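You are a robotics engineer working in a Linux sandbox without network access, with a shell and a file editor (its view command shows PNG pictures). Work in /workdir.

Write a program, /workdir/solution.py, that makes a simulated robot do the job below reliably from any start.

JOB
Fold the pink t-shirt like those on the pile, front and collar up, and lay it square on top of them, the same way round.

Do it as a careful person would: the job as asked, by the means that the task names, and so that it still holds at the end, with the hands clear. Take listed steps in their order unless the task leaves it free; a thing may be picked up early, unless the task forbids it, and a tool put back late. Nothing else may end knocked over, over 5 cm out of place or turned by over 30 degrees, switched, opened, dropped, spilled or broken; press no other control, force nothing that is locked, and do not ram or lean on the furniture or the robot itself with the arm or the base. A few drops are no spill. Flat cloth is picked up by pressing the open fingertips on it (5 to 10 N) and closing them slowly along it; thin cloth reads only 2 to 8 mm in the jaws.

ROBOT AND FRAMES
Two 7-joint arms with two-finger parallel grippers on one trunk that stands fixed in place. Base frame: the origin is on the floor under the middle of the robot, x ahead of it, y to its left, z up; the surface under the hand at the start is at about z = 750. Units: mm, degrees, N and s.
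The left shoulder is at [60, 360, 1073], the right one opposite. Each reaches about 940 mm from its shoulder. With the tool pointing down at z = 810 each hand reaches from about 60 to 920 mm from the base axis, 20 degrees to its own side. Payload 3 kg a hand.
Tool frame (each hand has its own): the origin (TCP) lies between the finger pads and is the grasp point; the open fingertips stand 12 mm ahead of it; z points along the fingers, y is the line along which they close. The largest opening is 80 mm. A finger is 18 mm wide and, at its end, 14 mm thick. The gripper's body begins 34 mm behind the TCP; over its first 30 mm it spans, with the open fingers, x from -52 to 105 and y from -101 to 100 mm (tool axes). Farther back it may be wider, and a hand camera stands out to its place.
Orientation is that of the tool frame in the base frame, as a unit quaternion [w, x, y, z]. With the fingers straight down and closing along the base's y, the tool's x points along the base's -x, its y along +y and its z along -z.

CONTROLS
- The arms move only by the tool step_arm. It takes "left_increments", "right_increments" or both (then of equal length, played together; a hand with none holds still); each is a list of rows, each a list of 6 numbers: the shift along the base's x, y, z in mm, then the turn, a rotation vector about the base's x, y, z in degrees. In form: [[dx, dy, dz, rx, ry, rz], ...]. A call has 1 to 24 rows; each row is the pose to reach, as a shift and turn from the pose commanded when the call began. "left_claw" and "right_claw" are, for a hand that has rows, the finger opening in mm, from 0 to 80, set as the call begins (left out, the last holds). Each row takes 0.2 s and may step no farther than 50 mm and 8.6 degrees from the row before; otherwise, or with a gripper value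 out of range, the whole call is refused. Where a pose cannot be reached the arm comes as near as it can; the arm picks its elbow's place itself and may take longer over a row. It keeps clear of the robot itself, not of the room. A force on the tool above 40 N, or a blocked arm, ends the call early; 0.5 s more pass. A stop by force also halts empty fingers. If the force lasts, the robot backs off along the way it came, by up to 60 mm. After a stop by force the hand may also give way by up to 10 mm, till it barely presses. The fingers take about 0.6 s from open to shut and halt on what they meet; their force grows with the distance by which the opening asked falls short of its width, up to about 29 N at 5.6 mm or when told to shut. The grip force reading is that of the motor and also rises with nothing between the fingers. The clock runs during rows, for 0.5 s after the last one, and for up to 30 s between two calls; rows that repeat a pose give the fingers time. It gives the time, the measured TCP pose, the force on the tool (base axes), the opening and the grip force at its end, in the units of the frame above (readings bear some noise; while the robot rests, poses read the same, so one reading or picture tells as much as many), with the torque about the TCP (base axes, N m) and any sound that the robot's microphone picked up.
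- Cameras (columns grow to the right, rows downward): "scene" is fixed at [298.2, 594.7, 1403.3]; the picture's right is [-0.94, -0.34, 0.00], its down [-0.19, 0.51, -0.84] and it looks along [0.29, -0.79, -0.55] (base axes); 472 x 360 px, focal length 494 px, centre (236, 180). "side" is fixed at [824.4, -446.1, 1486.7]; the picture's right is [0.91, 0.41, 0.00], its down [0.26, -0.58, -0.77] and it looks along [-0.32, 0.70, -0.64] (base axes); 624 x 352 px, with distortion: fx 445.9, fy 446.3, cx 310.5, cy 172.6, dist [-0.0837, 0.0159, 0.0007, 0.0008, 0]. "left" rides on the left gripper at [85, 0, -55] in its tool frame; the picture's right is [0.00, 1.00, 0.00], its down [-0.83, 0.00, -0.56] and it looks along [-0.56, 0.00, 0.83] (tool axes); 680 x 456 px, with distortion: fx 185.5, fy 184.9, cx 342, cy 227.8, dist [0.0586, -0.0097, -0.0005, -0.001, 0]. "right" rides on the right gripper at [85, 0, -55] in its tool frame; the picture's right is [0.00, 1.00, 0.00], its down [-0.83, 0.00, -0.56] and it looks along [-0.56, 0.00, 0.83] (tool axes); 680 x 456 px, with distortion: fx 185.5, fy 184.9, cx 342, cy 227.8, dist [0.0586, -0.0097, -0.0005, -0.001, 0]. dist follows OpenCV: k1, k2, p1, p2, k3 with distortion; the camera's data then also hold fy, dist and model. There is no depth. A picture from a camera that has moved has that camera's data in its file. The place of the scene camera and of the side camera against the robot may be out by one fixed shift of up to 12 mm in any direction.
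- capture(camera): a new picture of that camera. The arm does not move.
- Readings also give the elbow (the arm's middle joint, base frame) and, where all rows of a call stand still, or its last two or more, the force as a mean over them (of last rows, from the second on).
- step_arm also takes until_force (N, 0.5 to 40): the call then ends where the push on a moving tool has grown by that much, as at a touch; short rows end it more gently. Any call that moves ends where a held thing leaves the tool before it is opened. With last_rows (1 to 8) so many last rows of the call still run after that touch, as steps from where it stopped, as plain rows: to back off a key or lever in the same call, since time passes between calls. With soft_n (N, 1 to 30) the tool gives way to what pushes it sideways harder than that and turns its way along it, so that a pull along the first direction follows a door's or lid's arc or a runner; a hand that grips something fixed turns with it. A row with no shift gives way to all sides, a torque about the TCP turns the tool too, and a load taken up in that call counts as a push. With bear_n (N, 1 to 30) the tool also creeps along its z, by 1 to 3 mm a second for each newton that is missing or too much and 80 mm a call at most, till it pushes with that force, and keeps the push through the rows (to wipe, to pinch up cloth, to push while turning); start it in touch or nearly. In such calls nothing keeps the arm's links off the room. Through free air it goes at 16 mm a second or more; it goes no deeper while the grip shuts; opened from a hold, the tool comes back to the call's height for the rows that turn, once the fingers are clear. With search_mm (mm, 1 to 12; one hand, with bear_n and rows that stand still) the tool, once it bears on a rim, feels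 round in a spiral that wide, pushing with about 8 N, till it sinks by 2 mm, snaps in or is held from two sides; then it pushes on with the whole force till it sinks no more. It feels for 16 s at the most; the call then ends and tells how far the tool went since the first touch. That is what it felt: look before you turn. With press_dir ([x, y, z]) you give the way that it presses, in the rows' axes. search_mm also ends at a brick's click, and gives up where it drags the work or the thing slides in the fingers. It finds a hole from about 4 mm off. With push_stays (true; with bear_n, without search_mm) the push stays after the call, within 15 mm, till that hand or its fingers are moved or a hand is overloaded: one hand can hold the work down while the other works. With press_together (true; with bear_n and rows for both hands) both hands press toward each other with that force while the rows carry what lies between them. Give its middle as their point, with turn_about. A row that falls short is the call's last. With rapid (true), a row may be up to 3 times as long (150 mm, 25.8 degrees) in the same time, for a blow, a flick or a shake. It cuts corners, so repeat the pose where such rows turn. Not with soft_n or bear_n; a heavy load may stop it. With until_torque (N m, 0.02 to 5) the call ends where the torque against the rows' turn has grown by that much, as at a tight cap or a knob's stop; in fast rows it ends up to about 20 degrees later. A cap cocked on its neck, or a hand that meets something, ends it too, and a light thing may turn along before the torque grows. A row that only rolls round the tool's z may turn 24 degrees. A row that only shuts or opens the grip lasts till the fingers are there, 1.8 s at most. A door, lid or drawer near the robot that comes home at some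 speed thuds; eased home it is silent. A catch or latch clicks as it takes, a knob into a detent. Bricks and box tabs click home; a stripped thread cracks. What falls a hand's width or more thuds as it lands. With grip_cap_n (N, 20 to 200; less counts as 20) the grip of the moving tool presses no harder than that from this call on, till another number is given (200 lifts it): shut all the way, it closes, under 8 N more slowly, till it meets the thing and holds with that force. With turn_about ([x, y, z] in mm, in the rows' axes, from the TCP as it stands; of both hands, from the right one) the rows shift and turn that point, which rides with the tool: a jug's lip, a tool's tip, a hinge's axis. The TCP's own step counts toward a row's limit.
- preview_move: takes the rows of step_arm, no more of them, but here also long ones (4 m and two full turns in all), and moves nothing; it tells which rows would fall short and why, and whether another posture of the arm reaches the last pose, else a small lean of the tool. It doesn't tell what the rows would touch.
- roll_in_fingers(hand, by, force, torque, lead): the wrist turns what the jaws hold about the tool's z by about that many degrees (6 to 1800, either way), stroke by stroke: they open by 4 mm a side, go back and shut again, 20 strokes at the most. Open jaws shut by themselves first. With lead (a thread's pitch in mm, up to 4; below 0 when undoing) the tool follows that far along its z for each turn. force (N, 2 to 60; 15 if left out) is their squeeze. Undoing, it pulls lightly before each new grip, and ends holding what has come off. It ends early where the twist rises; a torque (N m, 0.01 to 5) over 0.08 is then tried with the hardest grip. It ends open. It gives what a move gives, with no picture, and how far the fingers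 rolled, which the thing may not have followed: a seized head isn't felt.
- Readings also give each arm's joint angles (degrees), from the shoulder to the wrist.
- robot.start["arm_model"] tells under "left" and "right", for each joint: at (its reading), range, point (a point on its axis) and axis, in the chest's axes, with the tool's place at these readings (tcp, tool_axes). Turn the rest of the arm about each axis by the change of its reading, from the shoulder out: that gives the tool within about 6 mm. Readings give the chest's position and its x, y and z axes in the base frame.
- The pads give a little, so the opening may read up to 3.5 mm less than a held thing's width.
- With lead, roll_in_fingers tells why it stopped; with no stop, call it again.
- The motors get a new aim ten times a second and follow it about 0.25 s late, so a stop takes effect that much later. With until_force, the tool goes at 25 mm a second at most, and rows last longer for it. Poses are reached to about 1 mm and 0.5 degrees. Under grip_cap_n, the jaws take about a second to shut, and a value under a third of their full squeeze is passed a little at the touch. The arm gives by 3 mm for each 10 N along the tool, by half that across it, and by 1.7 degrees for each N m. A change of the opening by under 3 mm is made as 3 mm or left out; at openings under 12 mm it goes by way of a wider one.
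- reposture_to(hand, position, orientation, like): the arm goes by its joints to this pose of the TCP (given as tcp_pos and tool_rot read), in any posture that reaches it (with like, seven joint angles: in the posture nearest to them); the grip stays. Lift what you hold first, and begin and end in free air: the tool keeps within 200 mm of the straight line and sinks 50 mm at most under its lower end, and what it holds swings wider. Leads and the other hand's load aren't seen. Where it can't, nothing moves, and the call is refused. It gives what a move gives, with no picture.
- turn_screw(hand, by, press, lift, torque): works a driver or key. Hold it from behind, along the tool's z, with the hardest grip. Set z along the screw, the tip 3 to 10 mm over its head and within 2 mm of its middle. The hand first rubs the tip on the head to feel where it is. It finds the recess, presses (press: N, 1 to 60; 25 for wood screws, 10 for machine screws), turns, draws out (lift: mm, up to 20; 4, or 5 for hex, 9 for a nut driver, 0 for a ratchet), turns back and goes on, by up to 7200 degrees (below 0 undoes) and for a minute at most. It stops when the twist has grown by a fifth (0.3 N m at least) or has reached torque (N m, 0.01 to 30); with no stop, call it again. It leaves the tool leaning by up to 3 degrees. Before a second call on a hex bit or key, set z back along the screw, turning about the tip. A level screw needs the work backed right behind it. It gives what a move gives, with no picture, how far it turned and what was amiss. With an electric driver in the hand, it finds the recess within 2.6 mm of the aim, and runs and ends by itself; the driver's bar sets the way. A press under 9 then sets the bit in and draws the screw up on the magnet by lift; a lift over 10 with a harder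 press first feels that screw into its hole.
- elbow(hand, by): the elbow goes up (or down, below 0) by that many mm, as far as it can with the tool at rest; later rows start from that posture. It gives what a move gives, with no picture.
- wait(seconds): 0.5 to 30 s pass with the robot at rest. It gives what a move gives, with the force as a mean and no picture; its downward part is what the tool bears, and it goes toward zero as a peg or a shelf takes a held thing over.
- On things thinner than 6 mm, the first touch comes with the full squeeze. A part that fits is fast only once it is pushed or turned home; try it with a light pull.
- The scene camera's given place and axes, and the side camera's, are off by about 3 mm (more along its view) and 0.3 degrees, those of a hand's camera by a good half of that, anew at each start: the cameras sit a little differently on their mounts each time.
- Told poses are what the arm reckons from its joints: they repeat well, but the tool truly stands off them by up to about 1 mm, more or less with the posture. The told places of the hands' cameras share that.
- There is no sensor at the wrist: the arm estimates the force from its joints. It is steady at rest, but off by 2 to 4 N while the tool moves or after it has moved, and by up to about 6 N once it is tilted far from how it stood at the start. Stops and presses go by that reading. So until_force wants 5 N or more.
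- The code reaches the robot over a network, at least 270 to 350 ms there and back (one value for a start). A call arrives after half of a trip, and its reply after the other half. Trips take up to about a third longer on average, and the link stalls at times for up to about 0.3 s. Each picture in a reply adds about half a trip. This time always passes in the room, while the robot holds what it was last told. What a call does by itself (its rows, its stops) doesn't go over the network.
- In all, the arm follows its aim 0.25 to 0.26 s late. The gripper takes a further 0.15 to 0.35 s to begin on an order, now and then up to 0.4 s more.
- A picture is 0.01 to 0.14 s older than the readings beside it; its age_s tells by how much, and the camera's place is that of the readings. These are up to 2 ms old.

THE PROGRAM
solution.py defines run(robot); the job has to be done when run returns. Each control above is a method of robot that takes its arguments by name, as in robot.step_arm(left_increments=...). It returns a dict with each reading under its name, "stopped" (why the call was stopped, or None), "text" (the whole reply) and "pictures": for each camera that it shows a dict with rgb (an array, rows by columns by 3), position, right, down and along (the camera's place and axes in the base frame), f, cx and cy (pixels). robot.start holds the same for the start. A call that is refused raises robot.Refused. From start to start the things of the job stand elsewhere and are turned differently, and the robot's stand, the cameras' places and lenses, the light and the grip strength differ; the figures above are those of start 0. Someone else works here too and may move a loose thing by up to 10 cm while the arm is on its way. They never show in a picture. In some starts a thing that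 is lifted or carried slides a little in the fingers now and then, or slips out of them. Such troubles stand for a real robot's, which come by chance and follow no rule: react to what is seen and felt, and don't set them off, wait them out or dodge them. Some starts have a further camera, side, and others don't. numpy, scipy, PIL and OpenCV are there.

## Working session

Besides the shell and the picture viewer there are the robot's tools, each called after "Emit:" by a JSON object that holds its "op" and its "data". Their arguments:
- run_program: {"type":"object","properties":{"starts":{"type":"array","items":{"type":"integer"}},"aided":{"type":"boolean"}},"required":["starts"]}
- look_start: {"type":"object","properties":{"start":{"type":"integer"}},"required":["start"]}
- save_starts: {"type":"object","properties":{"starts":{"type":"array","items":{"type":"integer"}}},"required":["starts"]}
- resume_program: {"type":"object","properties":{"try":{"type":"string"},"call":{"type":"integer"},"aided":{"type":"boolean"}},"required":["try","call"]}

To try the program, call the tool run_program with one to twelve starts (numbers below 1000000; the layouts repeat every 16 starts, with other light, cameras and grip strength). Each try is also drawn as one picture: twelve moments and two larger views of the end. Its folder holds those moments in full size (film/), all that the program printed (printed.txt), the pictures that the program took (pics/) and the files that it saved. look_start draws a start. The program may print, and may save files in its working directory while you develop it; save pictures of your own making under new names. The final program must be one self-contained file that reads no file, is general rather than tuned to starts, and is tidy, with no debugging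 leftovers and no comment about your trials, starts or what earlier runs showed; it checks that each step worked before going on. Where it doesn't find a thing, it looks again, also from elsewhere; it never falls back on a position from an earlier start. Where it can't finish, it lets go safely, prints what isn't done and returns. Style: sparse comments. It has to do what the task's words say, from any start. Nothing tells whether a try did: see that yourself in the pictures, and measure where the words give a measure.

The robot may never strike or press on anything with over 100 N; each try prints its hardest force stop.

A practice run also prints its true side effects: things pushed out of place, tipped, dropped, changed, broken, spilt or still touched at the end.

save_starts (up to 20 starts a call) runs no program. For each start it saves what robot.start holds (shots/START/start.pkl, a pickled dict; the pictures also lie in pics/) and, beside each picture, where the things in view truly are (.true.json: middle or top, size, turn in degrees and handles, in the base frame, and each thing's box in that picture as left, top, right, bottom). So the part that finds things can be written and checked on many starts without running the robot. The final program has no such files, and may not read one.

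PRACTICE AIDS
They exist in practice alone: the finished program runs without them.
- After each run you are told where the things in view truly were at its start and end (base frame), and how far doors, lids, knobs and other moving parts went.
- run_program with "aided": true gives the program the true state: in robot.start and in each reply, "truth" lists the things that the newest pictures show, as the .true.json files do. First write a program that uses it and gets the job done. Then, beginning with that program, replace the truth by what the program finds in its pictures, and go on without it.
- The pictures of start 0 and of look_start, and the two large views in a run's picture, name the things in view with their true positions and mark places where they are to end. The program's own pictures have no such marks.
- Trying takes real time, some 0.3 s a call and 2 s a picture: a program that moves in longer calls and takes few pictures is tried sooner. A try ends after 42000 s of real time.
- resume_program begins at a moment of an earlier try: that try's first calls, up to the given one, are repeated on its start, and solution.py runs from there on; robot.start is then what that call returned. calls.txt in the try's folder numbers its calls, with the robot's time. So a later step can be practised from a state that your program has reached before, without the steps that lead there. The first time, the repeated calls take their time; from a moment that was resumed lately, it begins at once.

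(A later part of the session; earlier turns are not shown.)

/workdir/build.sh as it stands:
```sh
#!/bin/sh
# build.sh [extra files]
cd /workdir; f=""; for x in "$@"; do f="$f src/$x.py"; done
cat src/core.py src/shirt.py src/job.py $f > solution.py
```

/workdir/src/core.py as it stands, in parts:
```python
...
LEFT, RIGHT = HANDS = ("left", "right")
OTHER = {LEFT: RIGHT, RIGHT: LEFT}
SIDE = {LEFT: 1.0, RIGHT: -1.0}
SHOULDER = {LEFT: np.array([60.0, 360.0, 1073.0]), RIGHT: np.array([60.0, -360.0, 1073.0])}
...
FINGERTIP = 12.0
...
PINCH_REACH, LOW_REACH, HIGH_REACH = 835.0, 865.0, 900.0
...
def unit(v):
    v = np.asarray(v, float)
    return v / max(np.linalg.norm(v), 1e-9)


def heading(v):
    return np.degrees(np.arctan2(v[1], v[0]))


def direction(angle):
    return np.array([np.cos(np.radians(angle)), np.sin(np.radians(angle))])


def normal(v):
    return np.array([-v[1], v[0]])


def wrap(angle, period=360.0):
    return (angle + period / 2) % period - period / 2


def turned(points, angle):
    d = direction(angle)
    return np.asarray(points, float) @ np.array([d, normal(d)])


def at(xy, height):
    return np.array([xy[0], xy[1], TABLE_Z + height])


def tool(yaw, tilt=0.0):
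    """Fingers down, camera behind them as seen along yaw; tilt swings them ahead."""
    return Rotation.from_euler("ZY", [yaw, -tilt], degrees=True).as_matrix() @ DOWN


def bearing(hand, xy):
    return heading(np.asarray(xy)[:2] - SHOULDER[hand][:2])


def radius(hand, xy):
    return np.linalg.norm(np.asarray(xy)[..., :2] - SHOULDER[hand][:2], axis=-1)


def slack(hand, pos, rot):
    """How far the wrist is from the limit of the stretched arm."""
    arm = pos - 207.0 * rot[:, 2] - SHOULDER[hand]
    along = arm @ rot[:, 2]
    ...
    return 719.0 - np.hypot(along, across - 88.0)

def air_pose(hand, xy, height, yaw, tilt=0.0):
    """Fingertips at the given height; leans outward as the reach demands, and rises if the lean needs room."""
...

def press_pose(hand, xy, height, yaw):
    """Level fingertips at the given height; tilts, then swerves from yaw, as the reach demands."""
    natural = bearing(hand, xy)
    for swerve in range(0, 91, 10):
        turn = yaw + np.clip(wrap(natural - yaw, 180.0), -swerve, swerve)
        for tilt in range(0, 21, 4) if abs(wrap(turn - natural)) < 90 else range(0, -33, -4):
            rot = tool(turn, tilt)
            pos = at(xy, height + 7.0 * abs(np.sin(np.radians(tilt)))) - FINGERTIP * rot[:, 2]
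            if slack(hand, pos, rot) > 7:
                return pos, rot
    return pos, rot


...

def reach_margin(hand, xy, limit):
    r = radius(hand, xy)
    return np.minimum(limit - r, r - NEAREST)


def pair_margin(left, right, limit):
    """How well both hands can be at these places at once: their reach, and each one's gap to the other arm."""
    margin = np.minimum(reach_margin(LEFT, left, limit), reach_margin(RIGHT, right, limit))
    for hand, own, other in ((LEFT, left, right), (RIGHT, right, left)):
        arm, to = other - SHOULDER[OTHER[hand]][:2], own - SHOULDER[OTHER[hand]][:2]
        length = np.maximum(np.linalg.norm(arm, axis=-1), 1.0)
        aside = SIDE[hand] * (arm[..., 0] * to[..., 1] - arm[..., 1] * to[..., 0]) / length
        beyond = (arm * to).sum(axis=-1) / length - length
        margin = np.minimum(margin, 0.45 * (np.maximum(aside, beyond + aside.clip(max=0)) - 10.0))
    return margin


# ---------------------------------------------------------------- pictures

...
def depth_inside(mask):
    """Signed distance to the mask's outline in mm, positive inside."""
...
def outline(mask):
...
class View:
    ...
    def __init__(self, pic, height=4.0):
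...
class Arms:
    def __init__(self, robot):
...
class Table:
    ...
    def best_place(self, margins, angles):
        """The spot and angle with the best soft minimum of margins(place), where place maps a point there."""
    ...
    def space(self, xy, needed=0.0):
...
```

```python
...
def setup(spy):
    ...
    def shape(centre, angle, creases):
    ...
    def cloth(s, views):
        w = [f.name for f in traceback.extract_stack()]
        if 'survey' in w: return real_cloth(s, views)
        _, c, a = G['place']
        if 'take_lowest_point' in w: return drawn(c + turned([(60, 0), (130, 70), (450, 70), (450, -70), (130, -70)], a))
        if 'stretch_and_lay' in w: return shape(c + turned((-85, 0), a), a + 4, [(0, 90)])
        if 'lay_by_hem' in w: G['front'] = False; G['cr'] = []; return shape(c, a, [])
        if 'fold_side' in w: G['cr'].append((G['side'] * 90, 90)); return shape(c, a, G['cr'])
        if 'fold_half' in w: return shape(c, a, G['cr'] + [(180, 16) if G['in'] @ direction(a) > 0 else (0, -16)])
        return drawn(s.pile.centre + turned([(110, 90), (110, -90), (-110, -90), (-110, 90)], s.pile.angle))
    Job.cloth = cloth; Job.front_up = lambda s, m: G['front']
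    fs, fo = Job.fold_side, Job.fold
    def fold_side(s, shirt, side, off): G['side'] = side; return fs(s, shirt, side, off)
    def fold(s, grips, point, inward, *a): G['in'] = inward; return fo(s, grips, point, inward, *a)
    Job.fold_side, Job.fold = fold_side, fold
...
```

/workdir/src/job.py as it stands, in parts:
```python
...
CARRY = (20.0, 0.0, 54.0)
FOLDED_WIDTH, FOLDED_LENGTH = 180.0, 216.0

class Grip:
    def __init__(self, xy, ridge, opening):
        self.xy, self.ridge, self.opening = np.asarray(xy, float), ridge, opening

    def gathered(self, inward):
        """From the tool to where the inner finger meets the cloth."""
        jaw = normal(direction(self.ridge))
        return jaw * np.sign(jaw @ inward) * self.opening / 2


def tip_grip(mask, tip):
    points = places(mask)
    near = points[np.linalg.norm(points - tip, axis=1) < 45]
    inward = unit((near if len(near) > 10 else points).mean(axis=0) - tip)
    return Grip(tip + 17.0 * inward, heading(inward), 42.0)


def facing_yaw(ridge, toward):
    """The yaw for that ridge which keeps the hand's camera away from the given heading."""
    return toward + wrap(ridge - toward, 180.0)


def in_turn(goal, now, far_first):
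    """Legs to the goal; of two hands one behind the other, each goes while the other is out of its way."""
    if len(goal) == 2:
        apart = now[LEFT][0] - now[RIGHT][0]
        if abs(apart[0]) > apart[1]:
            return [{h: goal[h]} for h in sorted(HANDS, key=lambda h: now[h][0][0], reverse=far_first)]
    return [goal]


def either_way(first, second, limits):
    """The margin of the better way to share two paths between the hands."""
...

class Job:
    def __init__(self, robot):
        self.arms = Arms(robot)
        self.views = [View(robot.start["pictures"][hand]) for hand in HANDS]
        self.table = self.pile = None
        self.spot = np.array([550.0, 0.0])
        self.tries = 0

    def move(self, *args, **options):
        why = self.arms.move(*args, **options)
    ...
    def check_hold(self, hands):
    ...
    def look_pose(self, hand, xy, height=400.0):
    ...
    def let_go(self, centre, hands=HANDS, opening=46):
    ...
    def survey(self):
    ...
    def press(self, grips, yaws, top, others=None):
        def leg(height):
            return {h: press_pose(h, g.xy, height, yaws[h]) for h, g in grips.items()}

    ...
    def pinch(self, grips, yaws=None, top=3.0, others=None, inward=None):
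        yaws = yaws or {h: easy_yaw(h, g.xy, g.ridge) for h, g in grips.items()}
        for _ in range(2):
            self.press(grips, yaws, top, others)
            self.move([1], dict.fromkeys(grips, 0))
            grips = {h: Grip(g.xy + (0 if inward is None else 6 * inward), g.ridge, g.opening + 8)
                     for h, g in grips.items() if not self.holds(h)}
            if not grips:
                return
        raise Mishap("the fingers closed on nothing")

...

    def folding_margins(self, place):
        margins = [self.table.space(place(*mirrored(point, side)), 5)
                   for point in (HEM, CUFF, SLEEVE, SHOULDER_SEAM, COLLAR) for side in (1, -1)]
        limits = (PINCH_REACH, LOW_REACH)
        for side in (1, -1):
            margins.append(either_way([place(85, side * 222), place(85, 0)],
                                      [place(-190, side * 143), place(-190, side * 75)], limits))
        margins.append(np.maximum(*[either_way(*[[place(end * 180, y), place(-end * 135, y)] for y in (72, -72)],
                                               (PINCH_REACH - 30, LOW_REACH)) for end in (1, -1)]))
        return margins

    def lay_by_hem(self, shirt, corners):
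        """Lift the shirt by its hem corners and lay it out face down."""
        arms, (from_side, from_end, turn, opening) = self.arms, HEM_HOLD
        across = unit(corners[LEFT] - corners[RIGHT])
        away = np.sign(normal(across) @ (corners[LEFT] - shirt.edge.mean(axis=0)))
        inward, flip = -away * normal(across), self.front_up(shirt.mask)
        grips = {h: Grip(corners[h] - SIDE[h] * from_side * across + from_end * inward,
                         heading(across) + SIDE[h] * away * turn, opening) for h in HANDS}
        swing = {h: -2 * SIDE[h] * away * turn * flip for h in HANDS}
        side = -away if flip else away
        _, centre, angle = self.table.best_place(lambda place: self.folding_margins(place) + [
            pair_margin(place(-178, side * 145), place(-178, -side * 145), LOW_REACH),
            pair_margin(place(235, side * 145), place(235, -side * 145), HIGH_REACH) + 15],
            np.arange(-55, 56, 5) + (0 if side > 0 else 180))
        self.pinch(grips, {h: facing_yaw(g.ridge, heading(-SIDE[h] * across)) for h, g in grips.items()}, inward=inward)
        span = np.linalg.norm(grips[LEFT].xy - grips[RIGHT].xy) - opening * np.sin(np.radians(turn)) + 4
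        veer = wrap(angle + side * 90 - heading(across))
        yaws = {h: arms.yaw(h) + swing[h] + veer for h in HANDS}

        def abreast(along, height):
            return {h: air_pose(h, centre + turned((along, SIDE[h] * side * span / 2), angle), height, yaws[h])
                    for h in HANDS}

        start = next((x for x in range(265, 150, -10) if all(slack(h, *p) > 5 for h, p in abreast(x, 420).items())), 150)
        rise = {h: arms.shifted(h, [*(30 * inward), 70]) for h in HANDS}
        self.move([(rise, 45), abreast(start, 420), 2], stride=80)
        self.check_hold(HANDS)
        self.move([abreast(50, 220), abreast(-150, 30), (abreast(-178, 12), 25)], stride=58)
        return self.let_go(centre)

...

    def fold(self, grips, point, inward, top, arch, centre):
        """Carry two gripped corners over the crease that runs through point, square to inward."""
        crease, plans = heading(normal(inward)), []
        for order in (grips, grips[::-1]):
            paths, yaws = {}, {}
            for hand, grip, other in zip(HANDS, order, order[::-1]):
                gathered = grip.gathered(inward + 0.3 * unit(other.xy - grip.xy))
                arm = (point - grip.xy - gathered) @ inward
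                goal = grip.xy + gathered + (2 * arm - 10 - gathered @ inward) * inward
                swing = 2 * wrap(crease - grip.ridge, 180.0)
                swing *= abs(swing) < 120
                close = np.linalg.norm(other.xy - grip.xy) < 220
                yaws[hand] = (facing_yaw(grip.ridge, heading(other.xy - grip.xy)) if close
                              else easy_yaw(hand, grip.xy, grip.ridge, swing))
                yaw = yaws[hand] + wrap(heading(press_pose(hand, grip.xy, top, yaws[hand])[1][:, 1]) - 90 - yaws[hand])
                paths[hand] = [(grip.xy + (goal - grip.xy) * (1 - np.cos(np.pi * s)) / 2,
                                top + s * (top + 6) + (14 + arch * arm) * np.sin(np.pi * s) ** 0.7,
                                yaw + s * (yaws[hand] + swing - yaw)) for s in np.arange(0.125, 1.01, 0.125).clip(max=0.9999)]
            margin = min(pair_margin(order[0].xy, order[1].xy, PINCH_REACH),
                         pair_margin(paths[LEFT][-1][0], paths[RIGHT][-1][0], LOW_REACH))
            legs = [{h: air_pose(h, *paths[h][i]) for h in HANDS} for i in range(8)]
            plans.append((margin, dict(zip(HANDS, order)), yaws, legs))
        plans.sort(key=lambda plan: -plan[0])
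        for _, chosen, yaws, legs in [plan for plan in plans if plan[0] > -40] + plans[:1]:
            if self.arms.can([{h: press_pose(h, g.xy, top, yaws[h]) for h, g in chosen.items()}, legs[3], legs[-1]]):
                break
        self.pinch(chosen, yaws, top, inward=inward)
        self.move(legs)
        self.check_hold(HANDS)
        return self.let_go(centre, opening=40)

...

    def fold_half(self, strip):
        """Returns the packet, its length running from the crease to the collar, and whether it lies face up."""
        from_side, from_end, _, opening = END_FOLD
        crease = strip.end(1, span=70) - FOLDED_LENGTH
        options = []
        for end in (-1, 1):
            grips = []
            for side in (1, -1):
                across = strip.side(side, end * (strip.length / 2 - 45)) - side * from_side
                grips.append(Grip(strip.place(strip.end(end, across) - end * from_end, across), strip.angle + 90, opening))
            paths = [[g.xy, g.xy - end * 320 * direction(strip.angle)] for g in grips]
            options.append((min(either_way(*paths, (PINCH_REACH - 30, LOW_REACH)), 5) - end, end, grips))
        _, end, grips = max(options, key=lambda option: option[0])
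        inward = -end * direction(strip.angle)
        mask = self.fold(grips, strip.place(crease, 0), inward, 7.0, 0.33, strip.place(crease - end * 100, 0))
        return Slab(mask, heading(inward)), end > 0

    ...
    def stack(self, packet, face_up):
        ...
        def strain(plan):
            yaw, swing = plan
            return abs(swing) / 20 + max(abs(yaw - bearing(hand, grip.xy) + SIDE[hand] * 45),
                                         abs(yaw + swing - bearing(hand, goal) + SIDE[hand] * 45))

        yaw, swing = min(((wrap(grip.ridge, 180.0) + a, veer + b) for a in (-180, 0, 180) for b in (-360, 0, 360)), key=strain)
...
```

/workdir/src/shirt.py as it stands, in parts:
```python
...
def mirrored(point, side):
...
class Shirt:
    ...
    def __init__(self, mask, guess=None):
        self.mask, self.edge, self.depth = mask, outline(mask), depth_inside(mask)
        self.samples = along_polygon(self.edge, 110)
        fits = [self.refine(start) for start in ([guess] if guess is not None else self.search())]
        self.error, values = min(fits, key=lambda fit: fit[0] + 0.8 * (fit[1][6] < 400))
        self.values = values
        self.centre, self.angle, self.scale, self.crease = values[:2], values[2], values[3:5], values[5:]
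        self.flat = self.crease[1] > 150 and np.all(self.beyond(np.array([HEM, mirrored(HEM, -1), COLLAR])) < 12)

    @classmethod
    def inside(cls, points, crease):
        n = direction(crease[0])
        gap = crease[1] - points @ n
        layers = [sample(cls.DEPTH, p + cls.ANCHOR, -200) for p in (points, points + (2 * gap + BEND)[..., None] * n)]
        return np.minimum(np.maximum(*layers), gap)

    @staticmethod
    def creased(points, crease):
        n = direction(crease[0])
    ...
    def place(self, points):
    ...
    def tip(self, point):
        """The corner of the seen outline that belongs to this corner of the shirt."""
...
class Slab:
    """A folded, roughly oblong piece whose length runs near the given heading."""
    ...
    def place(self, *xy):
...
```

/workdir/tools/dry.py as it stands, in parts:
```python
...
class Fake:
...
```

```bash
cd /workdir && python - <<'E'
s=open('src/core.py').read()
a=s.index('def press_pose'); b=s.index('def reach_margin')
s=s[:a]+'''def press_pose(hand, xy, height, yaw, tilt=0.0):
    """Level fingertips at the given height; strays from the tilt, then from the yaw, as the reach demands."""
    natural = bearing(hand, xy)
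    for swerve in range(0, 91, 10):
        turn = yaw + np.clip(wrap(natural - yaw, 180.0), -swerve, swerve)
        for slant in sorted(range(-32, 21, 4), key=lambda t: abs(t - tilt)):
            rot = tool(turn, slant)
            pos = at(xy, height + 7.0 * abs(np.sin(np.radians(slant)))) - FINGERTIP * rot[:, 2]
            if slack(hand, pos, rot) > 7:
                return pos, rot
    return air_pose(hand, xy, height, yaw)


def twist(hand, xy, yaw):
    """How far the last joint stands from the middle of its range."""
    return abs(yaw - bearing(hand, xy) + SIDE[hand] * 45.0)


def easy_yaw(hand, xy, ridge, swing=0.0, goal=None, facing=None):
    """A yaw that pinches up a ridge of this heading and leaves room for a swing on the way to the goal."""
    def strain(yaw):
        worst = max(twist(hand, xy, yaw), twist(hand, xy if goal is None else goal, yaw + swing))
        liked = bearing(hand, xy) / 2 if facing is None else heading(facing - xy)
        return worst + 5 * max(worst - 140, 0) - (25 if facing is None else 90) * np.cos(np.radians(yaw + swing / 2 - liked))

    return min(wrap(ridge, 180.0) + np.array([-180.0, 0.0, 180.0]), key=strain)


'''+s[b:]
a=s.index('def pair_margin'); b=s.index('# ---------------------------------------------------------------- pictures')
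s=s[:a]+'''def pair_margin(left, right, limit):
    """How well both hands can be at these places at once: their reach, and how far they are from crossing."""
    rays = [(left + right) / 2 - SHOULDER[hand][:2] for hand in HANDS]
    ahead = sum(ray / np.linalg.norm(ray, axis=-1, keepdims=True).clip(min=1) for ray in rays)
    apart = left - right
    abreast = (ahead[..., 0] * apart[..., 1] - ahead[..., 1] * apart[..., 0]) / np.linalg.norm(ahead, axis=-1).clip(min=0.1)
    return np.min([reach_margin(LEFT, left, limit), reach_margin(RIGHT, right, limit), 0.8 * (abreast - 55.0)], axis=0)


'''+s[b:]
open('src/core.py','w').write(s)

s=open('src/job.py').read()
s=s.replace('''    def __init__(self, xy, ridge, opening):
        self.xy, self.ridge, self.opening = np.asarray(xy, float), ridge, opening
''','''    def __init__(self, xy, ridge, opening, tilt=0.0):
        self.xy, self.ridge, self.opening, self.tilt = np.asarray(xy, float), ridge, opening, tilt
''')
a=s.index('def facing_yaw'); b=s.index('def in_turn')
s=s[:a]+s[b:]
s=s.replace("press_pose(h, g.xy, height, yaws[h]) for h, g in grips.items()}","press_pose(h, g.xy, height, yaws[h], g.tilt) for h, g in grips.items()}")
s=s.replace("g.ridge, g.opening + 8)","g.ridge, g.opening + 8, g.tilt)")
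s=s.replace('''        self.pinch(grips, {h: facing_yaw(g.ridge, heading(-SIDE[h] * across)) for h, g in grips.items()}, inward=inward)
        span = np.linalg.norm(grips[LEFT].xy - grips[RIGHT].xy) - opening * np.sin(np.radians(turn)) + 4
        veer = wrap(angle + side * 90 - heading(across))
        yaws = {h: arms.yaw(h) + swing[h] + veer for h in HANDS}
''','''        swing = {h: swing[h] + wrap(angle + side * 90 - heading(across)) for h in HANDS}
        yaws = {h: easy_yaw(h, g.xy, g.ridge, swing[h], centre, grips[OTHER[h]].xy) for h, g in grips.items()}
        self.pinch(grips, yaws, inward=inward)
        span = np.linalg.norm(grips[LEFT].xy - grips[RIGHT].xy) - opening * np.sin(np.radians(turn)) + 4
        yaws = {h: yaws[h] + swing[h] for h in HANDS}
''')
s=s.replace('''                close = np.linalg.norm(other.xy - grip.xy) < 220
                yaws[hand] = (facing_yaw(grip.ridge, heading(other.xy - grip.xy)) if close
                              else easy_yaw(hand, grip.xy, grip.ridge, swing))
                yaw = yaws[hand] + wrap(heading(press_pose(hand, grip.xy, top, yaws[hand])[1][:, 1]) - 90 - yaws[hand])
''','''                yaws[hand] = easy_yaw(hand, grip.xy, grip.ridge, swing, goal, other.xy)
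                yaw = yaws[hand] + wrap(heading(press_pose(hand, grip.xy, top, yaws[hand])[1][:, 1]) - 90 - yaws[hand])
''')
s=s.replace("yaw + s * (yaws[hand] + swing - yaw)) for s in","yaw + s * (yaws[hand] + swing - yaw), grip.tilt) for s in")
s=s.replace("press_pose(h, g.xy, top, yaws[h]) for h, g in chosen.items()}","press_pose(h, g.xy, top, yaws[h], g.tilt) for h, g in chosen.items()}")
s=s.replace("strip.angle + 90, opening))","strip.angle + 90, opening, 16.0))")
s=s.replace('''            return abs(swing) / 20 + max(abs(yaw - bearing(hand, grip.xy) + SIDE[hand] * 45),
                                         abs(yaw + swing - bearing(hand, goal) + SIDE[hand] * 45))
''','''            return abs(swing) / 20 + max(twist(hand, grip.xy, yaw), twist(hand, goal, yaw + swing))
''')
s=s.replace("np.arange(-55, 56, 5) + (0 if side > 0 else 180))","np.arange(-80, 81, 5) + (0 if side > 0 else 180))")
open('src/job.py','w').write(s)
s=open('src/debug.py').read()
open('src/debug.py','w').write(s)
E
sed -i 's/        return all(float(mm) < 7 for mm in re.findall(r"short by (\[\\d.\]+) mm", reply\["text"\]))/        return all(float(mm) < 7 for mm in re.findall(r"short by ([\\d.]+) mm", reply["text"]))/' src/core.py
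./build.sh debug var1 ghost
for n in 0 1 2 5 6 7 9 10 13 15 16 17 18 21 22 25 26 29 31; do echo -n "== $n"; python tools/dry.py $n 2>&1 | grep -E "place|SLACK|MISHAP|done|trouble|crash|Error" | tail -n +4 | tr '\n' ';' | cut -c1-500; done
```

```text
== 0  place -33.7 [590,20] 65;done;done 99 3;
== 1  place -49.6 [610,10] 70;  place 98.7 [610,-140] 75.0;  place 92.9 [590,170] -75.0;  place 68.2 [840,-10] 0;  place -49.6 [610,10] 70;  place 98.7 [610,-140] 75.0;  place 92.9 [590,170] -75.0;  place 68.2 [840,-10] 0;  place -49.6 [610,10] 70;  place 98.7 [610,-140] 75.0;  place 92.9 [590,170] -75.0;  place 68.2 [840,-10] 0;  place -49.6 [610,10] 70;  place 98.7 [610,-140] 75.0;  SLACK ('right', array([ 755., -342., 1222.]), -8);  place 92.9 [590,170] -75.0;  place 68.2 [840,-10] 0;  place -49.
== 2  place -31.3 [560,-140] -35;done;done 99 2;
== 5  place -44.3 [540,-180] -35;done;done 99 3;
== 6  place -33.1 [600,-90] -30;done;done 93 3;
== 7  place -18.7 [560,-110] -35;done;done 96 3;
== 9  place -43.2 [590,-130] -30;done;done 102 4;
== 10  place -8.1 [530,-120] -40;done;done 95 4;
== 13  place -48.3 [630,-80] -25;  place 57.1 [810,-200] 10;  place -48.3 [630,-80] -25;  place 57.1 [810,-200] 10;  place -48.3 [630,-80] -25;  place 57.1 [810,-200] 10;  place -48.3 [630,-80] -25;  place 57.1 [810,-200] 10;  place -48.3 [630,-80] -25;  place 57.1 [810,-200] 10;  place -48.3 [630,-80] -25;  place 57.1 [810,-200] 10;  place -48.3 [630,-80] -25;  place 57.1 [810,-200] 10;  place -48.3 [630,-80] -25;trouble the shirt would not fold;trouble the shirt would not fold 242 16;
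== 15  place -54.8 [630,-110] -25;  place 53.1 [810,-240] 10;  place -54.8 [630,-110] -25;  place 53.1 [810,-240] 10;  place -54.8 [630,-110] -25;  place 53.1 [810,-240] 10;  place -54.8 [630,-110] -25;  place 53.1 [810,-240] 10;  place -54.8 [630,-110] -25;  place 53.1 [810,-240] 10;  place -54.8 [630,-110] -25;  place 53.1 [810,-240] 10;  place -54.8 [630,-110] -25;  place 53.1 [810,-240] 10;  place -54.8 [630,-110] -25;trouble the shirt would not fold;trouble the shirt would not fold 236 9;
== 16  place -23.7 [600,10] 225;done;done 100 3;
== 17  place -46.9 [630,30] 220;  place 98.7 [610,-140] 75.0;  place 92.9 [590,170] -75.0;  place 68.2 [840,-10] 0;  place -49.6 [610,10] 70;  place 98.7 [610,-140] 75.0;  place 92.9 [590,170] -75.0;  place 68.2 [840,-10] 0;  place -49.6 [610,10] 70;  place 98.7 [610,-140] 75.0;  place 92.9 [590,170] -75.0;  place 68.2 [840,-10] 0;  place -49.6 [610,10] 70;  place 98.7 [610,-140] 75.0;  SLACK ('right', array([ 755., -342., 1222.]), -8);  place 92.9 [590,170] -75.0;  place 68.2 [840,-10] 0;  place -49
== 18  place -32.6 [550,-150] 230;done;done 97 4;
== 21  place -43.6 [530,-190] 230;done;done 103 3;
== 22  place -35.3 [600,-100] 235;done;done 101 3;
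== 25  place -45.0 [590,-140] 235;  place 79.9 [510,-60] -75.0;  SLACK ('left', array([ 668.,   86., 1222.]), -2);  place 53.9 [500,-300] 60.0;  place 70.9 [780,-250] 10;  place -43.2 [590,-130] -30;done;done 147 4;
== 26  place -9.3 [510,-120] 220;done;done 100 4;
== 29  place -46.7 [640,-90] 245;done;done 101 4;
== 31  place -56.5 [640,-120] 245;  place 67.9 [540,-40] -75.0;  place 43.8 [530,-290] 60.0;  place 53.1 [810,-240] 10;  place -54.8 [630,-110] -25;  place 53.1 [810,-240] 10;  place -54.8 [630,-110] -25;  place 53.1 [810,-240] 10;  place -54.8 [630,-110] -25;  place 53.1 [810,-240] 10;  place -54.8 [630,-110] -25;  place 53.1 [810,-240] 10;  place -54.8 [630,-110] -25;  place 53.1 [810,-240] 10;  place -54.8 [630,-110] -25;  place 53.1 [810,-240] 10;  place -54.8 [630,-110] -25;trouble the shirt wou
```

```bash
cd /workdir && cat > tools/margins.py <<'E'
import sys,runpy,numpy as np
sys.path.insert(0,'/workdir/tools')
from dry import Fake
src=''.join(open('/workdir/src/%s.py'%n).read() for n in('core','shirt','job')); exec(src)
for n in map(int,sys.argv[1:]):
    j=Job(Fake(n)); j.survey()
    for side in (1,-1):
      f=lambda place: j.folding_margins(place)+[pair_margin(place(-178, side * 145), place(-178, -side * 145), LOW_REACH), pair_margin(place(235, side * 145), place(235, -side * 145), HIGH_REACH) + 15]
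      for rng in (np.arange(-80,-44,5),np.arange(-40,0,5),np.arange(0,41,5),np.arange(45,81,5)):
        s,c,a=j.table.best_place(f,rng+(0 if side>0 else 180))
        m=np.array([float(np.ravel(x)[0]) for x in f(lambda *xy: c[None]+turned(xy,a))])
        print(n,side,round(s),c,a,'space',m[:10].round().astype(int),'sides',m[10:12].round(),'half',m[12].round(),'lay',m[13:].round())
E
python tools/margins.py 1 15 5
```

```text
1 1 -51 [610. -20.] -70 space [124 -32 203  -4 153 -26 211  85 127  90] sides [-21. 124.] half -27.0 lay [ -9. -29.]
1 1 -56 [640. -70.] -25 space [ 97 -37 240  51 198 -15 170  40 212 130] sides [-43. -30.] half 19.0 lay [137. -27.]
1 1 -55 [640.  80.] 25 space [-36  84  71 220   7 221  64 168 137 184] sides [-33. -38.] half 14.0 lay [132. -32.]
1 1 -50 [610.  10.] 70 space [-32  80  -2 216 -10 145 101 219 134 171] sides [128. -25.] half -28.0 lay [-12. -23.]
1 -1 -49 [630. -20.] 135 space [ 40 147  31 208 -36 130 -18 147  25 103] sides [ 14. -27.] half 25.0 lay [-29.  98.]
1 -1 -48 [630. -20.] 140 space [ 44 139  42 197 -28 121 -18 147  16  88] sides [ -8. -36.] half 34.0 lay [-22. 118.]
1 -1 -47 [630.  30.] 220 space [128  68 177  58  99 -24 127 -18  77  16] sides [-33. -11.] half 31.0 lay [-26. 121.]
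1 -1 -48 [630.  10.] 225 space [130  84 170  44  87 -34 104 -18  89  24] sides [-31.  17.] half 23.0 lay [-25.  95.]
15 1 -66 [ 580. -100.] -75 space [-43 -32 160 -21 222 -38 299  69 278 174] sides [43. 59.] half -25.0 lay [ -6. -55.]
15 1 -55 [ 630. -110.] -25 space [-25 -28  26 155  22 198 135 256 234 280] sides [-14. -42.] half 7.0 lay [108. -36.]
15 1 -84 [ 560. -100.] 5 space [-64 -37 -15 193 -56 234  31 329 125 233] sides [-64. -70.] half 68.0 lay [ 60. 136.]
15 1 -64 [590. -80.] 70 space [-34 245  -4 225 -19 169 -30  74 -30   7] sides [ 73. -48.] half -36.0 lay [-42.  43.]
15 -1 -62 [ 600. -110.] 135 space [204 212  32  44 -46 -32 -28 -17  14  24] sides [-17.  30.] half 7.0 lay [-48. 122.]
15 -1 -61 [ 600. -120.] 140 space [200 211  44  43 -36 -33 -28  -7   6  44] sides [-41.  19.] half 6.0 lay [-44. 112.]
15 -1 -69 [ 590. -110.] 220 space [192 -46 289  34 211 -46 158 -38  66  -4] sides [-58.  31.] half 21.0 lay [64. 78.]
15 -1 -56 [ 640. -120.] 245 space [ 95 -38 248  37 246 -28 241  28 198 101] sides [-37. 128.] half -30.0 lay [  8. -33.]
5 1 -51 [ 530. -180.] -45 space [-32 -34  90  88 116 114 112 224  62 140] sides [63. 19.] half 16.0 lay [ 26. -39.]
5 1 -44 [ 540. -180.] -35 space [-22 -28  64 128  76 167 149 195  60  96] sides [ 30. -23.] half 22.0 lay [  9. -23.]
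5 1 -74 [ 480. -150.] 5 space [-48 -21 -15 209 -58 182  28 116 121 141] sides [-47. -59.] half 28.0 lay [-30. 187.]
5 1 -58 [ 520. -140.] 60 space [-28 227  40  94 -25 114 -32 118 -16  36] sides [-17. -43.] half -27.0 lay [-25. 103.]
5 -1 -48 [ 530. -160.] 130 space [208  78  47  52 -29 -27   1 -16  50  16] sides [-18.  40.] half 24.0 lay [-30.  79.]
5 -1 -65 [ 560. -160.] 140 space [169 125 100  29  20 -45  28 -15  62  34] sides [-58.   7.] half 13.0 lay [-33.  55.]
5 -1 -48 [ 510. -180.] 220 space [127 -28 144  50 195 -30 174 -22  82  12] sides [-31.  51.] half 8.0 lay [121.  45.]
5 -1 -44 [ 530. -190.] 230 space [160 -22  93  47 142 -27 214  -1 133  50] sides [-24.  59.] half -14.0 lay [93. -5.]
```

```bash
cd /workdir
python - <<'E'
s=open('src/job.py').read()
a=s.index('    def folding_margins'); b=s.index('    def lay_by_hem')
s=s[:a]+'''    def folding_margins(self, place):
        margins = [self.table.space(place(*mirrored(point, side)), 5)
                   for point in (HEM, CUFF, SLEEVE, SHOULDER_SEAM, COLLAR) for side in (1, -1)]
        limits = (PINCH_REACH, LOW_REACH)
        for side in (1, -1):
            paths = [place(85, side * 222), place(85, 0)], [place(-190, side * 143), place(-190, side * 60)]
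            if BOTH_HANDS:
                margins.append(either_way(*paths, limits))
            else:
                margins += [np.maximum(*[alone(hand, *path) for hand in HANDS]) for path in paths]
        margins.append(np.maximum(*[either_way(*[[place(end * 180, y), place(-end * 135, y)] for y in (72, -72)],
                                               (PINCH_REACH - 30, LOW_REACH)) for end in (1, -1)]))
        return margins

'''+s[b:]
s=s.replace('''class Job:
''','''def alone(hand, start, goal):
    return np.minimum(reach_margin(hand, start, PINCH_REACH), reach_margin(hand, goal, LOW_REACH))


class Job:
''')
s=s.replace("FOLDED_WIDTH, FOLDED_LENGTH =","BOTH_HANDS, HEM_FIRST, SLANT = False, True, 14.0\nFOLDED_WIDTH, FOLDED_LENGTH =")
a=s.index('    def fold(self'); b=s.index('    def fold_half')
s=s[:a]+'''    def fold(self, folds, top, arch, centre):
        """Carry one or two gripped corners over to their goals; a fold is a grip, a goal and the jaws' swing."""
        plans = []
        for hands in ([HANDS, HANDS[::-1]] if len(folds) == 2 else [[LEFT], [RIGHT]]):
            grips, goals, yaws, paths = {}, {}, {}, {}
            for hand, (grip, goal, swing), (other, _, _) in zip(hands, folds, folds[::-1]):
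                grips[hand], goals[hand] = grip, goal
                yaws[hand] = easy_yaw(hand, grip.xy, grip.ridge, swing, goal, None if other is grip else other.xy)
                pressed = press_pose(hand, grip.xy, top, yaws[hand], grip.tilt)[1]
                yaw = yaws[hand] + wrap(heading(pressed[:, 1]) - 90 - yaws[hand])
                crest = 14 + arch * np.linalg.norm(goal - grip.xy) / 2
                paths[hand] = [air_pose(hand, grip.xy + (goal - grip.xy) * (1 - np.cos(np.pi * s)) / 2,
                                        top + s * (top + 6) + crest * np.sin(np.pi * s) ** 0.7,
                                        yaw + s * (yaws[hand] + swing - yaw), grip.tilt)
                               for s in np.arange(0.125, 1.01, 0.125).clip(max=0.9999)]
            margin = alone(hand, grip.xy, goal) if other is grip else min(
                pair_margin(grips[LEFT].xy, grips[RIGHT].xy, PINCH_REACH), pair_margin(goals[LEFT], goals[RIGHT], LOW_REACH))
            plans.append((margin, grips, yaws, [{h: paths[h][i] for h in hands} for i in range(8)]))
        _, grips, yaws, legs = max(plans, key=lambda plan: plan[0])
        idle = {h: self.look_pose(h, centre + [-60, SIDE[h] * 400]) for h in HANDS if h not in grips}
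        self.pinch(grips, yaws, top, idle, unit(folds[0][1] - folds[0][0].xy))
        self.move(legs)
        self.check_hold(grips)
        return self.let_go(centre, list(grips), 40)

    def side_fold(self, shirt, side, offset, corner, slant=0.0):
        along = direction(shirt.angle)
        inward = -side * normal(along)
        toward, (from_side, from_end, turn, opening) = (1, HEM_FOLD) if corner is HEM else (-1, SLEEVE_FOLD)
        within = from_side * inward + toward * from_end * along
        grip = Grip(shirt.tip(mirrored(corner, side)) + within, shirt.angle - side * toward * turn, opening)
        home = Grip(shirt.home[corner is HEM, side] + within, grip.ridge, opening)
        point = shirt.centre - offset * inward + HEM[0] * shirt.scale[0] * along
        return (grip, *home.folded(point, turned(inward, side * slant), toward * along))

    def fold_side(self, shirt, side, offset):
        if BOTH_HANDS:
            steps = [[(HEM,), (SLEEVE,)]]
        else:
            steps = [[(HEM, SLANT)], [(SLEEVE,)]] if HEM_FIRST else [[(SLEEVE,)], [(HEM,)]]
        for step in steps:
            shirt.see(self.fold([self.side_fold(shirt, side, offset, *part) for part in step], 3.0, 0.5, shirt.centre))

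    def fold_sides(self, shirt):
        shirt.home = {(corner is HEM, side): shirt.tip(mirrored(corner, side)) for corner in (HEM, SLEEVE) for side in (1, -1)}
        first = min((1, -1), key=lambda side: radius(LEFT, shirt.place(mirrored(SLEEVE, side))))
        self.fold_side(shirt, first, FOLDED_WIDTH / 2)
        self.fold_side(shirt, -first, FOLDED_WIDTH / 2)
        return Slab(shirt.mask, shirt.angle)

'''+s[b:]
s=s.replace('''        mask = self.fold(grips, strip.place(crease, 0), inward, 7.0, 0.33, strip.place(crease - end * 100, 0))
''','''        folds = [(g, *g.folded(strip.place(crease, 0), inward, strip.centre - g.xy)) for g in grips]
        mask = self.fold(folds, 7.0, 0.33, strip.place(crease - end * 100, 0))
''')
a=s.index('    def gathered'); b=s.index('def tip_grip')
s=s[:a]+'''    def folded(self, point, inward, bulk):
        """Goal and swing for a fold over the crease through point; the cloth's bulk lies inward and toward bulk."""
        jaw = normal(direction(self.ridge))
        gathered = jaw * np.sign(jaw @ (inward + 0.3 * unit(bulk))) * self.opening / 2
        arm = (point - self.xy - gathered) @ inward
        swing = 2 * wrap(heading(inward) + 90 - self.ridge, 180.0)
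        return self.xy + gathered + (2 * arm - 10 - gathered @ inward) * inward, swing * (abs(swing) < 120)


'''+s[b:]
open('src/job.py','w').write(s)
s=open('src/shirt.py').read()
s=s.replace('''        self.mask, self.edge, self.depth = mask, outline(mask), depth_inside(mask)
''','''        self.see(mask)
''').replace('''    @classmethod
    def inside''','''    def see(self, mask):
        self.mask, self.edge, self.depth = mask, outline(mask), depth_inside(mask)

    @classmethod
    def inside''')
open('src/shirt.py','w').write(s)
s=open('src/ghost.py').read()
s=s.replace('''        if 'fold_side' in w: G['cr'].append((G['side'] * 90, 90)); return shape(c, a, G['cr'])''','''        if 'fold_side' in w:
            G['n'] = G.get('n', 0) + 1
            if BOTH_HANDS or G['n'] % 2 == 0: G['cr'].append((G['side'] * 90, 90))
            return shape(c, a, G['cr'])''')
s=s.replace("def fold(s, grips, point, inward, *a): G['in'] = inward; return fo(s, grips, point, inward, *a)","def fold(s, folds, *a): G['in'] = folds[0][1] - folds[0][0].xy; return fo(s, folds, *a)")
open('src/ghost.py','w').write(s)
E
cat > src/var1.py <<'E'

def variant():
    global HEM_HOLD, HEM_FOLD, SLEEVE_FOLD, END_FOLD, CARRY, BOTH_HANDS, HEM_FIRST, SLANT
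    k = [0, 1, 2, 5, 6, 9, 12, 13, 15, 7, 10, 11, 3, 14, 4, 8].index(START % 16)
    BOTH_HANDS = k >= 9
    HEM_FIRST, SLANT = [(True, 14.0), (False, 0.0), (True, 5.0)][k % 3]
    HEM_HOLD = [(13, 20, 0, 38), (12, 12, 45, 42), (13, 28, 0, 40)][(k + k // 3) % 3]
    HEM_FOLD = [(14, 14, 0, 32), (12, 12, 45, 40), (11, 28, 90, 38), (24, 14, 0, 32)][k % 4]
    SLEEVE_FOLD = [(24, 10, 0, 38), (34, 8, 0, 40), (17, 0, 80, 42)][(k // 2) % 3]
    END_FOLD = [(17, 24, 0, 40), (17, 14, 0, 44), (22, 30, 0, 46)][(k + 2 * (k // 3)) % 3]
    CARRY = [(20, 0, 54), (33, 0, 50), (14, 90, 50), (12, 0, 44)][(k + k // 4) % 4]
    log('VARIANT', BOTH_HANDS, HEM_FIRST, SLANT, HEM_HOLD, HEM_FOLD, SLEEVE_FOLD, END_FOLD, CARRY)
E
./build.sh debug var1 ghost
for n in 0 1 2 5 6 7 9 10 13 15 16 17 18 21 22 23 25 26 29 31; do echo -n "== $n"; python tools/dry.py $n 2>&1 | grep -E "place|SLACK|MISHAP|done|trouble|crash|Error" | tail -n +4 | tr '\n' ';' | cut -c1-300; done
```

```text
== 0  place 47.4 [650,0] 0;done;done 107 4;
== 1  place 21.1 [680,0] 0;done;done 109 4;
== 2  place 37.6 [610,-230] 15;done;done 113 2;
== 5  place 16.5 [640,-270] 25;done;done 112 2;
== 6  place 32.0 [640,-180] 15;done;done 116 3;
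== 7  place -16.2 [560,-110] -35;done;done 99 2;
== 9  place 24.4 [640,-220] 20;done;done 119 4;
== 10  place -6.3 [540,-120] -35;done;done 95 3;
== 13  place 14.1 [660,-150] 10;done;done 111 4;
== 15  place 5.2 [670,-200] 20;done;done 112 4;
== 16  place 28.9 [620,10] 180;done;done 109 4;
== 17  place 4.1 [650,0] 180;done;done 110 4;
== 18  place 40.1 [600,-210] 195;done;done 113 3;
== 21  place 27.4 [580,-280] 195;done;done 112 3;
== 22  place 27.7 [620,-200] 195;done;done 115 3;
== 23  place -21.0 [550,-120] 230;done;done 102 3;
== 25  place 29.3 [620,-210] 195;done;done 116 4;
== 26  place -9.3 [510,-120] 220;done;done 98 4;
== 29  place 8.3 [640,-200] 195;done;done 112 4;
== 31  place 8.3 [640,-200] 195;done;done 111 4;
```

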